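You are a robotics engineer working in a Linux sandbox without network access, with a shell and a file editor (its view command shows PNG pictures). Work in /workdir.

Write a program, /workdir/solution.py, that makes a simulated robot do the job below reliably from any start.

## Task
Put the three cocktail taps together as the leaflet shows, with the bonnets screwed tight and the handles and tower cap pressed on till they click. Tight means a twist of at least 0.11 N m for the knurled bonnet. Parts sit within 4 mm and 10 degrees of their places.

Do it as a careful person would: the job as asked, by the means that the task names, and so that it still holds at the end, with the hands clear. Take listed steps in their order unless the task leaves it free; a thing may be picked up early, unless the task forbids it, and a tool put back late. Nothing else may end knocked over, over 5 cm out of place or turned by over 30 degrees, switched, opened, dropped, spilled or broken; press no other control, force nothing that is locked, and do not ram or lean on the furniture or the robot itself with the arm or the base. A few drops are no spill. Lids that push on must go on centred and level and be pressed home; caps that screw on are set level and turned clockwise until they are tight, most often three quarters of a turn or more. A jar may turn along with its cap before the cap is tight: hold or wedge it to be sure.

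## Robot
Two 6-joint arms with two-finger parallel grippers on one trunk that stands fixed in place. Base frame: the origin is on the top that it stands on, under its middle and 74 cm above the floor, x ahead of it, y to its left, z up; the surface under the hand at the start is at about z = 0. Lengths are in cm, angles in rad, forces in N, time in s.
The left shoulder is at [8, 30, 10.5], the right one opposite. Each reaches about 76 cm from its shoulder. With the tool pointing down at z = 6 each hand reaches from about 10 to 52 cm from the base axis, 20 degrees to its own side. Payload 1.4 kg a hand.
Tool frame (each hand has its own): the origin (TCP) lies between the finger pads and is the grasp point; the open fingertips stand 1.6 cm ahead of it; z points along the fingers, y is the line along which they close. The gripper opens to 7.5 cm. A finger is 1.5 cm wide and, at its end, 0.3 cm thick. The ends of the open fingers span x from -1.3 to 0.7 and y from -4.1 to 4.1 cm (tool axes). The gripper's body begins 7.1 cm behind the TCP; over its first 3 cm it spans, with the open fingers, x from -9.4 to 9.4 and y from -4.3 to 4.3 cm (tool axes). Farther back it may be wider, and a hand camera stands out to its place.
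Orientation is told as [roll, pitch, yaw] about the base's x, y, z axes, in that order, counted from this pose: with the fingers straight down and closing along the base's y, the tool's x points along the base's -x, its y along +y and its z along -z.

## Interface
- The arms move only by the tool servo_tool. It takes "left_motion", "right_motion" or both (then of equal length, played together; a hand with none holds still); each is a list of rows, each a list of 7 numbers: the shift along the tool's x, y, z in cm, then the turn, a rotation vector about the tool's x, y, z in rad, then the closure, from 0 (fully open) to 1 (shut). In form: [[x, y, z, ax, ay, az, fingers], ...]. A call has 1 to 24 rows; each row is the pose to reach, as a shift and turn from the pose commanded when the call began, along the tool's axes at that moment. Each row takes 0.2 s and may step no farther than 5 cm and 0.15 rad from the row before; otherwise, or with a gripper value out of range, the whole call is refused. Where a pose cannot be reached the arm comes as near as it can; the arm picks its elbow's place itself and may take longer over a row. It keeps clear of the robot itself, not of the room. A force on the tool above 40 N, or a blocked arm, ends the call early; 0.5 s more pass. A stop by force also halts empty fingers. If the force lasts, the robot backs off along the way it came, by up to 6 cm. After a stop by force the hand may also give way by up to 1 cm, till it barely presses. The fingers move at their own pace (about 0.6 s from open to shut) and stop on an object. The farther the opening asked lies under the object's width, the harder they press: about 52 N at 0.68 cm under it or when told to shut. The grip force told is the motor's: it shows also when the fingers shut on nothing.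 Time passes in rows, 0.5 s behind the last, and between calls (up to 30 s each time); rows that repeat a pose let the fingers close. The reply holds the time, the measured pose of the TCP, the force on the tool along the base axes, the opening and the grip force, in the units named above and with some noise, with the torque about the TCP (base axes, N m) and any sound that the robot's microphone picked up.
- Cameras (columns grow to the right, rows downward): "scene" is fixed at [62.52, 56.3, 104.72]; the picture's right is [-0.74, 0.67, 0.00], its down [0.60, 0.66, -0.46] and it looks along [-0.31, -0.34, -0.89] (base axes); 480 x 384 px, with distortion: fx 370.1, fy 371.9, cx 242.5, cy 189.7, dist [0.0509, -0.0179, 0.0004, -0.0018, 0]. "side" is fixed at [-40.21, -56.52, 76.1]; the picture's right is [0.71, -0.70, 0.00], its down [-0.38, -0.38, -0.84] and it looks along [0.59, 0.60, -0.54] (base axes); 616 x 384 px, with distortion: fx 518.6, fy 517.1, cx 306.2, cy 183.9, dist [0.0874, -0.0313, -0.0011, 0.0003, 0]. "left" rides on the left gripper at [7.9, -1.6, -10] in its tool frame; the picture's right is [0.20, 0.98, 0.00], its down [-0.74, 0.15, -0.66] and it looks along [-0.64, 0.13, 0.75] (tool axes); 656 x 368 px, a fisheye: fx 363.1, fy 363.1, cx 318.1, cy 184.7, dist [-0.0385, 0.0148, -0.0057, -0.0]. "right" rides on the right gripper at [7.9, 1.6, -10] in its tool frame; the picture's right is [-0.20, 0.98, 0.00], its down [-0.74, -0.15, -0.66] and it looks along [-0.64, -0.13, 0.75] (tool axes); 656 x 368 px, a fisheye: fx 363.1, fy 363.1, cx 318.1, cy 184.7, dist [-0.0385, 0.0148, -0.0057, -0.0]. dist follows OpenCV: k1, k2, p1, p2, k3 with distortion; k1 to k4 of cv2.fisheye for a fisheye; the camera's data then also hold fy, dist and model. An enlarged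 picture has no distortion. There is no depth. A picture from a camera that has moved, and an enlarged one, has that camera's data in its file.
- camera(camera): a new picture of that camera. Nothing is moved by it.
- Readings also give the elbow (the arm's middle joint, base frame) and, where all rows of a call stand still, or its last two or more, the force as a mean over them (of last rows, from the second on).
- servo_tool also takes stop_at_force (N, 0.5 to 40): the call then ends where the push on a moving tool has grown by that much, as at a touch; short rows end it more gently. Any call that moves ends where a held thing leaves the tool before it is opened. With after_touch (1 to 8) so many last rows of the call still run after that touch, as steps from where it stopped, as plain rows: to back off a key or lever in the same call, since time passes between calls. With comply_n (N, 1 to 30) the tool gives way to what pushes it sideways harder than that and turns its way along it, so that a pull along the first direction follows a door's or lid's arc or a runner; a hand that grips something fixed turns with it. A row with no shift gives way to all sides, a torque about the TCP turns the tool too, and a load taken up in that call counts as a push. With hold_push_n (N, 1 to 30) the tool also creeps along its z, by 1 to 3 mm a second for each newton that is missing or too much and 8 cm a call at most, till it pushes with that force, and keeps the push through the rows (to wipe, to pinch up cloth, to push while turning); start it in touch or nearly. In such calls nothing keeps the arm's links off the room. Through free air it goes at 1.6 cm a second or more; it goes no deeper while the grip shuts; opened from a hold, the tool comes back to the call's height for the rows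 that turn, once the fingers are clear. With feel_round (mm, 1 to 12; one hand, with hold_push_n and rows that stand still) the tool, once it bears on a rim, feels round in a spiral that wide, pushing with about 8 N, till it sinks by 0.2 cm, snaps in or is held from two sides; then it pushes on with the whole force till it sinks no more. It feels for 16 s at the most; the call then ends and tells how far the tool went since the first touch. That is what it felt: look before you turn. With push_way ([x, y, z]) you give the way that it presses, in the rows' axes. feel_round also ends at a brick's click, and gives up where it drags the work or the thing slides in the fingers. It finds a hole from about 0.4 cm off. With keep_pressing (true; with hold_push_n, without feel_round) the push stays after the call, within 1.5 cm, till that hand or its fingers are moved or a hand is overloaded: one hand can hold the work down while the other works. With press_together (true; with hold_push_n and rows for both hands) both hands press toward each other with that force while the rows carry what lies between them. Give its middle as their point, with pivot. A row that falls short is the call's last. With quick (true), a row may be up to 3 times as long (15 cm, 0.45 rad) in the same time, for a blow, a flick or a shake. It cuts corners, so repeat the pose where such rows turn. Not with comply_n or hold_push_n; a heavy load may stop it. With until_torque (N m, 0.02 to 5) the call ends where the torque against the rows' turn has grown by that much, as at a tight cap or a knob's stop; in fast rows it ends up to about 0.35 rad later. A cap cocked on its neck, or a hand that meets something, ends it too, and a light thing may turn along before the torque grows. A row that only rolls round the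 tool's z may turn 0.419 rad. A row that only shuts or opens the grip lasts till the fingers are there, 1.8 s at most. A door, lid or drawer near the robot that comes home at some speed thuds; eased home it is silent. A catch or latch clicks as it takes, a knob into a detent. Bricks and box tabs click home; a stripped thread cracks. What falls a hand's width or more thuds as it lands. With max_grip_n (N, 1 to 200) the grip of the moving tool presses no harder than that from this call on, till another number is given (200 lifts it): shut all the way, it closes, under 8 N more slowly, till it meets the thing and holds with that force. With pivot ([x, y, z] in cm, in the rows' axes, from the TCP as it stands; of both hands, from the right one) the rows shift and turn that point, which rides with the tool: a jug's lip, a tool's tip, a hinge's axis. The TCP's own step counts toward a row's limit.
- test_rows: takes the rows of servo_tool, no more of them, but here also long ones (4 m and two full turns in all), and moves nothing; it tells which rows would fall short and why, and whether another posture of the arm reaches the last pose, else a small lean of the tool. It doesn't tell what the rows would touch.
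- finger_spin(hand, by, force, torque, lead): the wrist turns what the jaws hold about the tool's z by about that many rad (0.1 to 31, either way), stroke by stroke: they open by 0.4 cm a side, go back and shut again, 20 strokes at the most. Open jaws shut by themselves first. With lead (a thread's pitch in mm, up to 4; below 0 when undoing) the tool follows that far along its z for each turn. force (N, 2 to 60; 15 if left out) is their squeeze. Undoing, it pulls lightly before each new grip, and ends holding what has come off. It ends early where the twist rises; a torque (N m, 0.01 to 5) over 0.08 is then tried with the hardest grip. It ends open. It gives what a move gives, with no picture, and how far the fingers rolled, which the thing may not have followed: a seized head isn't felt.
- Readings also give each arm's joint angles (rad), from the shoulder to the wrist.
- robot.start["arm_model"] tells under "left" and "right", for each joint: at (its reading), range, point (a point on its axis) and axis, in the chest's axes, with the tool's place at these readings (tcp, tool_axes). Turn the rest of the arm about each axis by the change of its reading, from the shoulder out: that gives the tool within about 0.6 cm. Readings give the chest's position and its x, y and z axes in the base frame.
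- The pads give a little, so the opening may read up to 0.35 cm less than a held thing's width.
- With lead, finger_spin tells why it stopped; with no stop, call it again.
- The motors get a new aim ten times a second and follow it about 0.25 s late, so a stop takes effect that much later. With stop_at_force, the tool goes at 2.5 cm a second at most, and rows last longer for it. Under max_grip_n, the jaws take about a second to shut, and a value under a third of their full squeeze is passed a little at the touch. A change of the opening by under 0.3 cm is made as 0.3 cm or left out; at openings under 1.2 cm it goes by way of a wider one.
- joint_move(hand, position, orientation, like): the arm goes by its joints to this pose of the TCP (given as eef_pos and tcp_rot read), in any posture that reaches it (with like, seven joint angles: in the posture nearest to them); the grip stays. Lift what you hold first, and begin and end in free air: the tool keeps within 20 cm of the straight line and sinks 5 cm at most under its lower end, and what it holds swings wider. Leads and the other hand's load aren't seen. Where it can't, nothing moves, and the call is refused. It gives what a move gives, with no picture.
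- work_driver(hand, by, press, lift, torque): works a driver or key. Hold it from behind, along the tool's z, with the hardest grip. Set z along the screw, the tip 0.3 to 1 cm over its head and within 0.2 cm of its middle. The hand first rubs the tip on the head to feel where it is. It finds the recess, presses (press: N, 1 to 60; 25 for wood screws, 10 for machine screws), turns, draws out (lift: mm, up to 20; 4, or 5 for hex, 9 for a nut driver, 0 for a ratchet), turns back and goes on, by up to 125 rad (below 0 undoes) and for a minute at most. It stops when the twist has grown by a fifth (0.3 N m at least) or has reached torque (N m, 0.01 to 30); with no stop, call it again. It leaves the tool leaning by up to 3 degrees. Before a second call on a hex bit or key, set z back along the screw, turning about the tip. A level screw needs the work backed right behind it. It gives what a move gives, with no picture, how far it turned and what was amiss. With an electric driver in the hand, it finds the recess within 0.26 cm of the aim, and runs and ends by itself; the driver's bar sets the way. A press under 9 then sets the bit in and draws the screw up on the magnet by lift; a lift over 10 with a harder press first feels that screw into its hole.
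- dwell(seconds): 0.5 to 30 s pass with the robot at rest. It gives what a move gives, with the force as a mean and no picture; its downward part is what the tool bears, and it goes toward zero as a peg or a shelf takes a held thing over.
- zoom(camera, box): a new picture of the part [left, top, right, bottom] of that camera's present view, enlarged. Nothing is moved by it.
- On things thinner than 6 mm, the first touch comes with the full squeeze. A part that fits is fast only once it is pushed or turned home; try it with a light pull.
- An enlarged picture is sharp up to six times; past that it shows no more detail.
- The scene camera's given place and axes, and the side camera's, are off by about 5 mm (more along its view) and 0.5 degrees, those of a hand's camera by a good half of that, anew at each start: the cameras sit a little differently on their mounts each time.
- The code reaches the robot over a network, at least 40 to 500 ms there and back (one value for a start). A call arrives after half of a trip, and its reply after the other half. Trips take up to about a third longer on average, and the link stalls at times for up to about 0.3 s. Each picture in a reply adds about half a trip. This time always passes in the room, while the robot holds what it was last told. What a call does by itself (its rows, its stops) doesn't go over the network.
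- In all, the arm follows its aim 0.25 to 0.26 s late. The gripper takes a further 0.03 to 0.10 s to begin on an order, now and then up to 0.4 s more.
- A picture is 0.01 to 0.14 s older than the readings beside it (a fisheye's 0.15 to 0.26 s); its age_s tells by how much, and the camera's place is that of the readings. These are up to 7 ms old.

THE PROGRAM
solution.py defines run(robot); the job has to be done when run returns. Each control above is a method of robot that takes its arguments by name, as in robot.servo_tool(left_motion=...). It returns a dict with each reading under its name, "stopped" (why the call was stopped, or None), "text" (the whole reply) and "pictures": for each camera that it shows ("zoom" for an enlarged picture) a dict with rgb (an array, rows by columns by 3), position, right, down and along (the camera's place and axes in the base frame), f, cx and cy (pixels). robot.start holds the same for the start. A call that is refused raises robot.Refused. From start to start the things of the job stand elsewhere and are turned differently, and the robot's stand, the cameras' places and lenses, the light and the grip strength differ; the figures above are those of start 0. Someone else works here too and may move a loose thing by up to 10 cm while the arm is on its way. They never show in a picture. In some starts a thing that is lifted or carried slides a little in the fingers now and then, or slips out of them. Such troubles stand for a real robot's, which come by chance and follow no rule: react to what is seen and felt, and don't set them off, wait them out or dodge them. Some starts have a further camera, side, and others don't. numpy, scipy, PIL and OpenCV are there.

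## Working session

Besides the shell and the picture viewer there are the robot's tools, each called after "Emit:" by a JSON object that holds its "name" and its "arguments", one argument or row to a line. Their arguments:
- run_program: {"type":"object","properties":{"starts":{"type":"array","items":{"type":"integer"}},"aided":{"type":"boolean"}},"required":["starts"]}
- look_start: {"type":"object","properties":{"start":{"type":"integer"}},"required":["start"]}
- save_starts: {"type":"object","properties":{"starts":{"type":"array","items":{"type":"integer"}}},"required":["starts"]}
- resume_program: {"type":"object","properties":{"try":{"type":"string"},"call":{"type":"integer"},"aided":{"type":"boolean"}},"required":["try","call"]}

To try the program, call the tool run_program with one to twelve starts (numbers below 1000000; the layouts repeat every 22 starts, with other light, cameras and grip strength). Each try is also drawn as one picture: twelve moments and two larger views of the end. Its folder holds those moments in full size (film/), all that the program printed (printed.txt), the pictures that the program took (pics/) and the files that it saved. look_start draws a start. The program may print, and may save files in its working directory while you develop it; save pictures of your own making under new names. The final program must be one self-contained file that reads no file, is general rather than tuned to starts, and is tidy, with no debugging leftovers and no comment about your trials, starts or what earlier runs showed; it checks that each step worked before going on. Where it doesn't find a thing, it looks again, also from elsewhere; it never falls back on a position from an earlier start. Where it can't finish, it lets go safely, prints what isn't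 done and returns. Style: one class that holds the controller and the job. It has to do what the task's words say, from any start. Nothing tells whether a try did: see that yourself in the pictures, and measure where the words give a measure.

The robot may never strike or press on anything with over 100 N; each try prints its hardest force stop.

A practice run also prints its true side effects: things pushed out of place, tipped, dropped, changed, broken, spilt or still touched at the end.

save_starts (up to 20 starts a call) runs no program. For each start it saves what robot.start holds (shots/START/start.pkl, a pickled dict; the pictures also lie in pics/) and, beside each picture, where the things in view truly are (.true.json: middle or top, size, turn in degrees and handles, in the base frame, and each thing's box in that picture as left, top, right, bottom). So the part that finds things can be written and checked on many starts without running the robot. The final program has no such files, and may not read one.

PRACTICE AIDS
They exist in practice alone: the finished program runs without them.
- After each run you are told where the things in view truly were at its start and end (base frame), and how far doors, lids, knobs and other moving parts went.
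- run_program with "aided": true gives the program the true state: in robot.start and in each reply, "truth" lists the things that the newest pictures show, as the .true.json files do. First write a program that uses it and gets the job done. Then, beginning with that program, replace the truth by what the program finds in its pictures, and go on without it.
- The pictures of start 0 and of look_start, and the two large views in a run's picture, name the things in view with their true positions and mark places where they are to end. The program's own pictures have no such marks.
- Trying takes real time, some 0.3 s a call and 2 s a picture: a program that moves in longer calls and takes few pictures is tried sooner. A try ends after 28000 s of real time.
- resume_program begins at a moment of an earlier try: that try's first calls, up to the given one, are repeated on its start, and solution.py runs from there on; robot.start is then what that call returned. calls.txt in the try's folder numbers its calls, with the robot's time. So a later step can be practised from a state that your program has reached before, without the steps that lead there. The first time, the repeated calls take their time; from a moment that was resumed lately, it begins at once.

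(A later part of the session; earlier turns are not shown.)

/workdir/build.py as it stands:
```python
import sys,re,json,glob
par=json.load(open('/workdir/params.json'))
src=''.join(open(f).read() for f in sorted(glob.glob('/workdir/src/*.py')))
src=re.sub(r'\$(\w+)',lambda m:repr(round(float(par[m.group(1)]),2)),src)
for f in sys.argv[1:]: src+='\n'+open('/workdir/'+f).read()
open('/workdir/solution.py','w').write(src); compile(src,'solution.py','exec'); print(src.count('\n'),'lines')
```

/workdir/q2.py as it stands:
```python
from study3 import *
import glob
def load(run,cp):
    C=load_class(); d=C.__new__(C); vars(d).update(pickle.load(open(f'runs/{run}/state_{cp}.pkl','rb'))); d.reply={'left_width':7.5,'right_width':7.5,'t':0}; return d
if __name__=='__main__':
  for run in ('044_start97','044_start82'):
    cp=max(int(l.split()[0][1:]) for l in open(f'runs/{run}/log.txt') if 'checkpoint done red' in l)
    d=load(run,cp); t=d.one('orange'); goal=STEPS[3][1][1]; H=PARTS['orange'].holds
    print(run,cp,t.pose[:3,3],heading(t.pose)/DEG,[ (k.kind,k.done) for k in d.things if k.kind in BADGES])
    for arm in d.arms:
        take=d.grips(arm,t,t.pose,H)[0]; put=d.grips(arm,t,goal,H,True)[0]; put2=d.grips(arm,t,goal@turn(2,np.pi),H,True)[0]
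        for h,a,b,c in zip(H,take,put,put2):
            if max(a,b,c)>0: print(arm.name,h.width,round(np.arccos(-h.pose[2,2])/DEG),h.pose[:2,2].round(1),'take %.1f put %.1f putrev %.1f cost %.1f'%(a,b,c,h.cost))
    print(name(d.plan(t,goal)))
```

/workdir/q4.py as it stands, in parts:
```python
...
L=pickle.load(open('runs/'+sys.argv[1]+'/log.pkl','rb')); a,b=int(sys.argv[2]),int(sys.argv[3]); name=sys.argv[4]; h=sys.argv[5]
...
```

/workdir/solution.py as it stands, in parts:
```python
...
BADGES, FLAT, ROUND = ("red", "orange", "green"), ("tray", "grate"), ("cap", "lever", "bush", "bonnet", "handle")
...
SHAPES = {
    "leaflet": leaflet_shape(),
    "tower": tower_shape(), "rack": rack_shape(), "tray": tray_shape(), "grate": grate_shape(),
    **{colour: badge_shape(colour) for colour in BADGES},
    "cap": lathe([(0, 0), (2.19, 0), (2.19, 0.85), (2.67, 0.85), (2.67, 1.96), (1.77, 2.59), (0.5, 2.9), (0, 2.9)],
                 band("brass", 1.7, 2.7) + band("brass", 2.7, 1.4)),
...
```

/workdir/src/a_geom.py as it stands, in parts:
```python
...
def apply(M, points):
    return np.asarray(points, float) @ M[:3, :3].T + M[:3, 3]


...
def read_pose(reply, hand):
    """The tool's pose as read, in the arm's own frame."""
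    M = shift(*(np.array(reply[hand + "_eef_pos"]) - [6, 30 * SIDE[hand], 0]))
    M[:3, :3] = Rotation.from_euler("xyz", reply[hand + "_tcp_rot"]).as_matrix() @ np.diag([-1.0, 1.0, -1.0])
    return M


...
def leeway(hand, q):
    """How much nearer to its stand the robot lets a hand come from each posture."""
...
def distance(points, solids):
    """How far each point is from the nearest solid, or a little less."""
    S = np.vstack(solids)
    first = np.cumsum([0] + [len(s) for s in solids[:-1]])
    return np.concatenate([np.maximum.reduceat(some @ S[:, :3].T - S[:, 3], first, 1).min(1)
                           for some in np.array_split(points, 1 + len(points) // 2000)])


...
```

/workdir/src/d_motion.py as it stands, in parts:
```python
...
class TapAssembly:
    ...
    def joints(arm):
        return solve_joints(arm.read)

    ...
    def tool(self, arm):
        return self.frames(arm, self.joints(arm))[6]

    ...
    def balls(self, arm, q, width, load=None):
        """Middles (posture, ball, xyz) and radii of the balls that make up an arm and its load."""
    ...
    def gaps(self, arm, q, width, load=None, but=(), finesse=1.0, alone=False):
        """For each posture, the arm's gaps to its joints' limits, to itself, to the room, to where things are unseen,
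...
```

View /workdir/view/a.png

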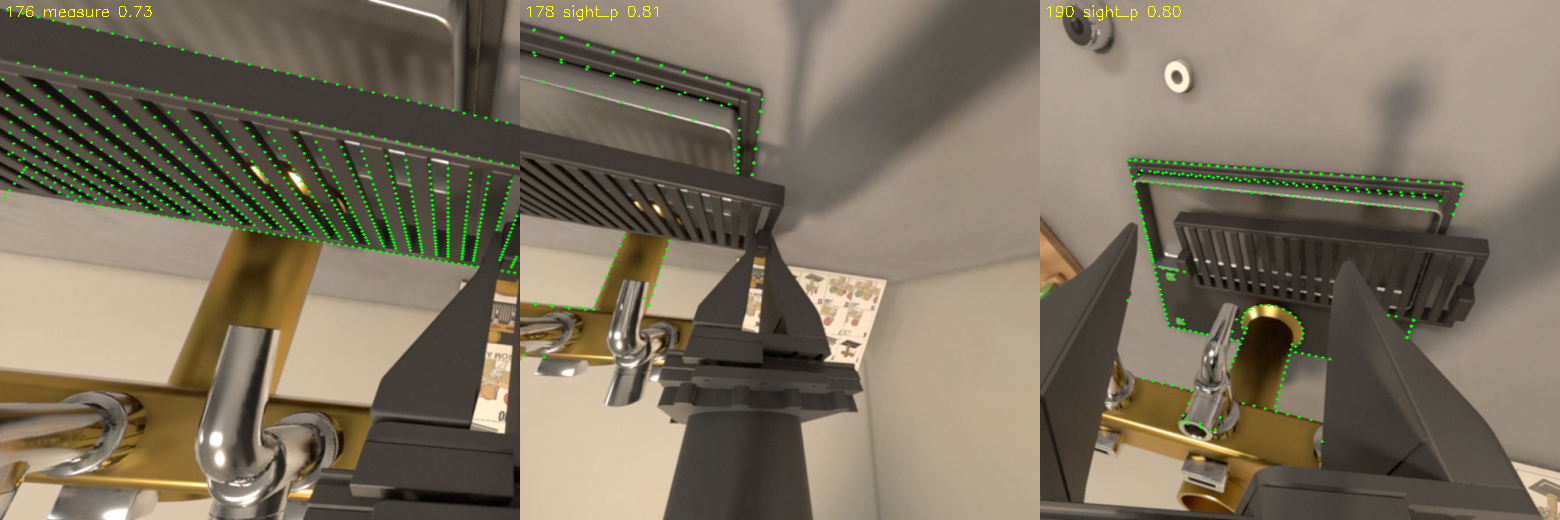

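```bash
cd /workdir && python3 build.py >/dev/null && cat > q9.py <<'EOF'
from q2 import *
np.set_printoptions(precision=2,suppress=True,linewidth=200)
run,cp,lo,hi=sys.argv[1],*map(int,sys.argv[2:5]); hand=sys.argv[5] if len(sys.argv)>5 else 'left'
d=load(run,cp); L=pickle.load(open(f'runs/{run}/log.pkl','rb')); a=d.arms[hand=='right']; a.drift=np.eye(4)
for n,name_,kw,r in L['log']:
    if lo<=n<=hi and 't' in r and name_!='zoom':
        a.read=read_pose(r,hand); q=d.joints(a)[None]; w=r[hand+'_width']
        g=d.gaps(a,q,w,but=[t for t in d.things if t.kind in FLAT],alone=True)[:,0]
        m,rad=d.balls(a,q,w); room=np.min([(m[0]@S[:,:3].T-S[:,3]).max(1) for S in d.room],0)-rad; i=room.argmin()
        tw=distance(m[0],SHAPES['tower'].solids)-rad; j=tw.argmin()
        print(n,q[0],'gaps',g[:5],'lee %.1f'%leeway(hand,q)[0],'room ball',i,apply(inv(d.stand),m[0,i]),'tower ball',j,m[0,j],'F',r[hand+'_wrist_force'],r[hand+'_ft_torque'],r['stopped'] and r['stopped'][:30])
EOF
python3 q9.py 051_start263 163 175 186; echo; python3 q9.py 051_start242 88 98 104; grep -n "approach off" runs/051_start{242,245,254,261}/log.txt | head -0; sed -n 1,40p q4.py
```

```text
175 [-0.25 -0.5   2.13  1.05 -0.12 -0.19] gaps [13.81  4.15  2.94 94.5   1.18] lee 2.2 room ball 59 [15.34 24.53 14.48] tower ball 36 [-8.94 12.12 19.86] F [1.4, -0.2, 0.3] [0.03, -0.04, -0.04] None
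179 [-0.25 -0.5   2.19  0.99 -0.13 -0.2 ] gaps [13.62  2.32  3.02 94.5   1.4 ] lee 1.3 room ball 59 [15.09 24.47 12.79] tower ball 36 [-9.13 12.26 18.05] F [1.7, 0.5, 0.2] [0.07, 0.05, -0.01] None
180 [-0.25 -0.49  2.22  0.95 -0.13 -0.2 ] gaps [13.72  2.32  3.37 94.5   1.23] lee 1.3 room ball 59 [15.31 24.38 11.99] tower ball 36 [-8.97 12.16 17.45] F [0.0, 0.3, 7.8] [-0.09, 0.35, -0.11] None
181 [-0.25 -0.49  2.23  0.92 -0.13 -0.2 ] gaps [13.8   2.66  3.68 94.5   1.08] lee 1.5 room ball 59 [15.56 24.32 11.62] tower ball 39 [-10.43  12.14  16.35] F [-1.5, 1.4, 13.4] [-0.22, 0.3, -0.11] None
182 [-0.25 -0.49  2.24  0.91 -0.13 -0.2 ] gaps [13.79  2.56  3.66 94.5   1.09] lee 1.4 room ball 59 [15.53 24.35 11.48] tower ball 36 [-8.83 12.11 17.16] F [-2.3, 1.9, 14.0] [-0.26, 0.32, -0.06] None
183 [-0.26 -0.49  2.24  0.91 -0.13 -0.2 ] gaps [13.79  2.57  3.66 94.5   1.07] lee 1.4 room ball 59 [15.53 24.35 11.47] tower ball 36 [-8.84 12.08 17.17] F [-3.7, 0.7, 9.0] [-0.18, -0.26, -0.07] None
184 [-0.26 -0.49  2.23  0.92 -0.14 -0.21] gaps [13.85  2.71  3.74 94.5   1.02] lee 1.5 room ball 59 [15.57 24.21 11.59] tower ball 36 [-8.78 12.06 17.27] F [-1.9, 1.6, 8.1] [-0.16, -0.33, -0.07] None
185 [-0.26 -0.49  2.24  0.91 -0.14 -0.21] gaps [13.85  2.93  3.87 94.5   0.97] lee 1.6 room ball 59 [15.7  24.19 11.55] tower ball 39 [-10.32  12.11  16.41] F [-2.7, 1.2, 8.5] [-0.14, 0.31, -0.03] stopped in row 4 (left hand): 
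186 [-0.26 -0.49  2.24  0.91 -0.14 -0.21] gaps [13.83  2.8   3.82 94.5   0.62] lee 1.6 room ball 59 [15.64 24.2  11.51] tower ball 35 [-7.66 11.97 15.73] F [0.4, 0.2, 1.9] [0.04, 0.0, -0.02] None

98 [-0.25 -0.5   2.19  1.   -0.13 -0.23] gaps [13.53  2.16  2.44 94.5   1.35] lee 1.2 room ball 59 [14.59 24.69 13.07] tower ball 36 [-8.66 12.64 17.32] F [1.1, 0.0, -1.1] [0.26, 0.02, 0.0] None
100 [-0.26 -0.49  2.27  0.89 -0.15 -0.23] gaps [13.52  1.56  2.97 94.5   1.24] lee 0.9 room ball 59 [14.76 24.6  10.82] tower ball 36 [-8.56 12.59 15.32] F [1.8, 0.1, -0.5] [0.27, 0.07, -0.02] None
101 [-0.25 -0.48  2.31  0.85 -0.14 -0.23] gaps [13.48  1.56  2.41 94.5   1.34] lee 0.9 room ball 59 [14.83 24.65  9.84] tower ball 36 [-8.5  12.79 14.42] F [-0.9, -0.6, -0.1] [0.23, 0.02, 0.04] None
102 [-0.26 -0.47  2.31  0.84 -0.14 -0.24] gaps [13.62  1.7   2.09 94.5   1.17] lee 1.0 room ball 59 [14.86 24.53  9.61] tower ball 36 [-8.44 12.62 14.07] F [-1.8, 1.2, -2.6] [0.28, 0.0, 0.01] None
103 [-0.25 -0.48  2.33  0.81 -0.13 -0.23] gaps [13.41  1.61  1.84 94.5   1.34] lee 1.0 room ball 59 [14.85 24.64  9.2 ] tower ball 36 [-8.52 12.77 13.9 ] F [-1.9, -0.5, 0.1] [0.17, -0.02, -0.02] stopped in row 4 (left hand): 
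104 [-0.25 -0.48  2.33  0.81 -0.13 -0.23] gaps [13.41  1.6   1.85 94.5   1.3 ] lee 1.0 room ball 59 [14.84 24.67  9.21] tower ball 20 [-12.42  14.08   2.82] F [-0.3, -0.6, 0.9] [0.02, -0.01, -0.02] None
from dev import *
L=pickle.load(open('runs/'+sys.argv[1]+'/log.pkl','rb')); a,b=int(sys.argv[2]),int(sys.argv[3]); name=sys.argv[4]; h=sys.argv[5]
for n,nm,kw,r in L['log']:
    if a<=n<=b:
        T=[t for t in (r.get('truth') or []) if name in t['name']]
        print(n,nm,r.get(h+'_eef_pos'),r.get(h+'_tcp_rot'),r.get(h+'_width'),[(t['centre'],t['yaw'],t['tilt']) for t in T])
```

```bash
cd /workdir && python3 -c "
import json;p=json.load(open('params.json'));print({k:round(p[k],2) for k in('by','bx0','bx1','bz0','bz1','br','fro')})"; cat >> q9.py <<'EOF'
        T=d.tool(a); C=apply(T,[(x,y,z) for x in(-9.4,-7,-5) for y in(-4.3,4.3) for z in(-5.8,-7.1,-10.1)]); dd=distance(C,SHAPES['tower'].solids); print('     corner',C[dd.argmin()],dd.min().round(2),dd.argmin(),'tcp',T[:3,3])
EOF
python3 q9.py 051_start263 163 175 185 | grep corner; echo; for s in 242:88:98:104 245:70:81:90 254:106:117:123 261:70:83:89; do IFS=: read a b c e <<<$s; python3 q9.py 051_start$a $b $c $e | grep corner | sort -k6 | head -8; echo; done; ls runs/051_start263/film; python3 show.py r051_start263 x c1 w1000 178
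```

```text
{'by': 10.75, 'bx0': -6.56, 'bx1': -3.04, 'bz0': 14.7, 'bz1': 18.51, 'br': 0.41, 'fro': 1.0}
     corner [-7.29 10.71 18.97] 1.01 0 tcp [-12.45  15.12   9.25]
     corner [-7.47 10.86 17.15] 0.9 0 tcp [-12.75  15.22   7.48]
     corner [-7.3  10.76 16.57] 0.74 0 tcp [-12.46  15.09   6.82]
     corner [-7.12 10.73 16.49] 0.56 0 tcp [-12.13  15.03   6.65]
     corner [-7.16 10.7  16.31] 0.59 0 tcp [-12.17  15.02   6.48]
     corner [-7.16 10.67 16.32] 0.6 0 tcp [-12.16  15.02   6.49]
     corner [-7.1  10.67 16.42] 0.54 0 tcp [-12.14  14.97   6.59]
     corner [-7.   10.73 16.58] 0.47 0 tcp [-11.95  14.99   6.69]

     corner [-6.94 11.2  14.34] 0.76 0 tcp [-12.67  15.57   4.93]
     corner [-7.06 11.24 16.32] 0.87 0 tcp [-12.93  15.58   6.98]
     corner [-7.49 11.38 14.11] 1.27 1 tcp [-12.53  15.58   3.42]
     corner [-7.5  11.37 14.12] 1.27 1 tcp [-12.53  15.58   3.43]
     corner [-7.47 11.39 14.61] 1.27 1 tcp [-12.59  15.67   3.99]
     corner [-7.41 11.22 14.25] 1.11 1 tcp [-12.6   15.51   3.67]

     corner [-6.69 11.1  14.32] 0.69 0 tcp [-12.77  15.4    5.1 ]
     corner [-6.6  11.52 16.02] 0.77 0 tcp [-12.8   15.85   6.89]
     corner [-7.16 11.2  14.2 ] 0.96 1 tcp [-12.63  15.46   3.75]
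     corner [-7.01 11.64 13.97] 1.32 1 tcp [-12.52  15.83   3.51]
     corner [-7.   11.6  13.96] 1.3 1 tcp [-12.53  15.72   3.49]
     corner [-7.07 11.33 14.56] 0.94 1 tcp [-12.57  15.56   4.12]
     corner [-7.16 11.19 14.22] 0.94 1 tcp [-12.63  15.45   3.77]
     corner [-7.07 11.6  14.23] 1.13 1 tcp [-12.63  15.72   3.77]

     corner [-6.62 11.06 15.92] 0.43 0 tcp [-12.85  15.34   6.79]
     corner [-6.84 11.23 13.91] 1.07 1 tcp [-12.33  15.41   3.43]
     corner [-6.99 11.39 15.42] 0.93 1 tcp [-12.57  15.56   5.  ]
     corner [-7.1  11.25 14.19] 0.91 1 tcp [-12.58  15.46   3.73]
     corner [-7.18 11.2  14.33] 0.93 1 tcp [-12.67  15.42   3.88]
     corner [-6.79 11.33 14.  ] 1.08 1 tcp [-12.21  15.54   3.51]

     corner [-6.3  11.36 14.47] 0.77 0 tcp [-12.37  15.65   5.23]
     corner [-6.97 11.24 16.12] 0.81 0 tcp [-13.16  15.66   7.03]
     corner [-7.04 11.32 14.7 ] 0.91 1 tcp [-12.51  15.58   4.25]
     corner [-6.78 11.   14.22] 0.69 1 tcp [-12.09  15.03   3.6 ]
     corner [-6.93 11.25 14.04] 1.0 1 tcp [-12.36  15.51   3.57]
     corner [-6.99 11.35 14.42] 0.9 1 tcp [-12.47  15.59   3.97]

00_0s.png
01_40s.png
02_82s.png
03_122s.png
04_190s.png
05_274s.png
06_428s.png
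07_610s.png
08_832s.png
09_972s.png
10_1144s.png
11_1304s.png
```

View /workdir/view/a.png

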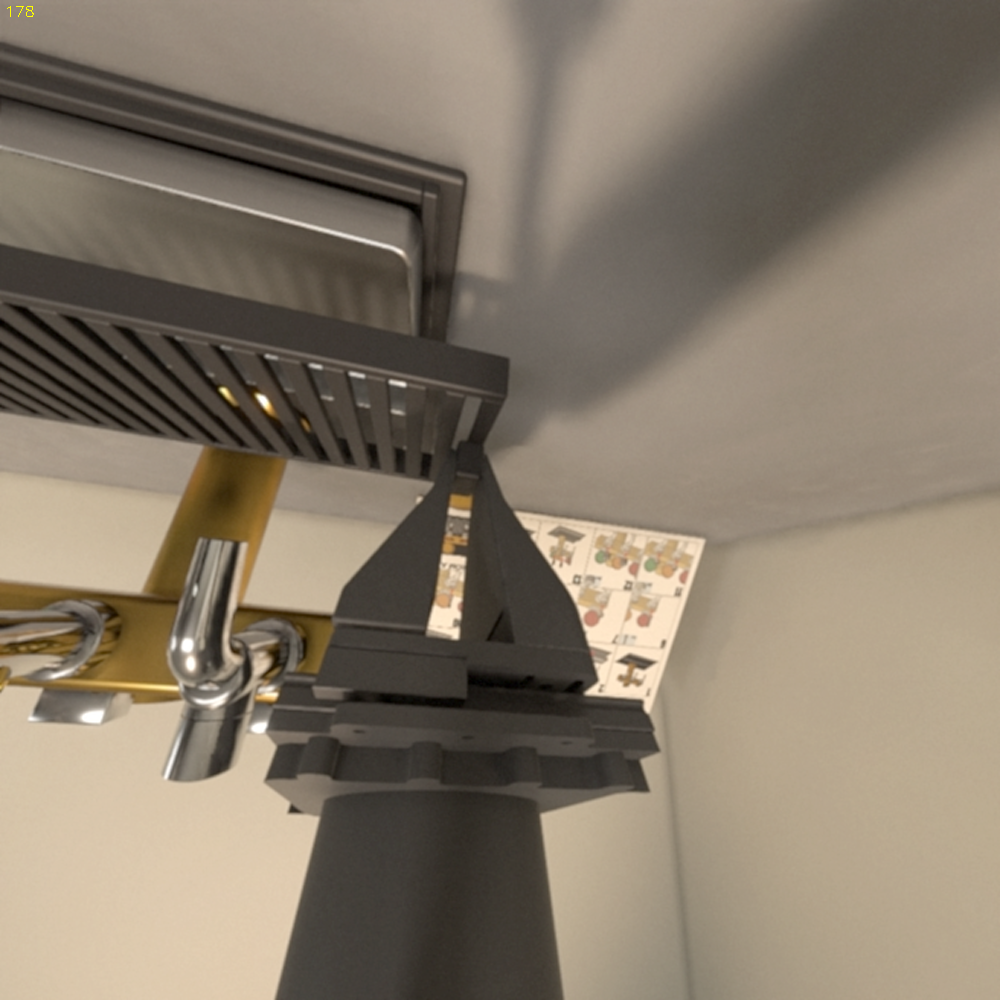

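```bash
cd /workdir && ls && diff -r src old/src_048; wc -l src/* solution.py
```

```text
a.txt
b.txt
build.py
chk1.py
cl.py
col.py
dev.py
devrun.py
e1.py
ed.py
ends.py
f1.py
f2.py
f3.py
f4.py
f5.py
fp.pkl
fp0.py
fp1.py
g1.py
g2.py
h1.py
h2.py
insp.py
k1.py
k2.py
kin.py
lg.sh
lib0.py
mk.sh
mp.py
old
p1.pkl
p1.py
p2.pkl
p2.py
p2open.pkl
p2true.pkl
p3.py
p4.py
params.json
pics
q1.py
q2.py
q3.py
q4.py
q5.py
q6.py
q7.py
q8.py
q9.py
r1.py
r2.py
r3.py
r4.py
refine.py
runs
shots
show.py
sl.pkl
sl0.py
sl1.py
sl2.py
solution.py
sp.py
src
st4.py
st5.py
st6.py
st7.py
start0
study.py
study2.py
study3.py
sv.py
sv_leaflet,rack_19.pkl
sv_tray,grate,cap,bonnet,bush_20.pkl
svs.py
t1.pkl
t1.py
t2.pkl
t2.py
t3.py
t3_3.pkl
t3_6.pkl
t4.py
t5.py
t6.py
t7.py
tile.py
tl.py
tower.py
towers.pkl
unused.py
view
vis.py
x1.py
x10.py
x11.py
x2.py
x3.py
x4.py
x5.py
x6.py
x7.py
x8.py
x9.py
diff -r src/c_shapes.py old/src_048/c_shapes.py
265c265
<     "tray": part(both_sides(holds((0, 11.87, 0), 0.35, (*LOW, 23, 25, 27), 10, (0, 180), floor=0.65, cost=0.5, out=Y)
---
>     "tray": part(both_sides(holds((0, 11.87, 0), 0.35, LOW, 10, (0, 180), floor=0.65, cost=0.5, out=Y)
diff -r src/f_work.py old/src_048/f_work.py
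95c95
<             [0.6 * abs(heading(inv(thing.pose) @ place)) * (thing.kind in FLAT) for place in places])[:, None, None]
---
>             [0.4 * abs(heading(inv(thing.pose) @ place)) * (thing.kind in FLAT) for place in places])[:, None, None]
   261 src/a_geom.py
   334 src/b_vision.py
   292 src/c_shapes.py
   254 src/d_motion.py
   134 src/e_look.py
   243 src/e_more.py
   597 src/f_work.py
   168 src/g_job.py
  2283 solution.py
  4566 total
```

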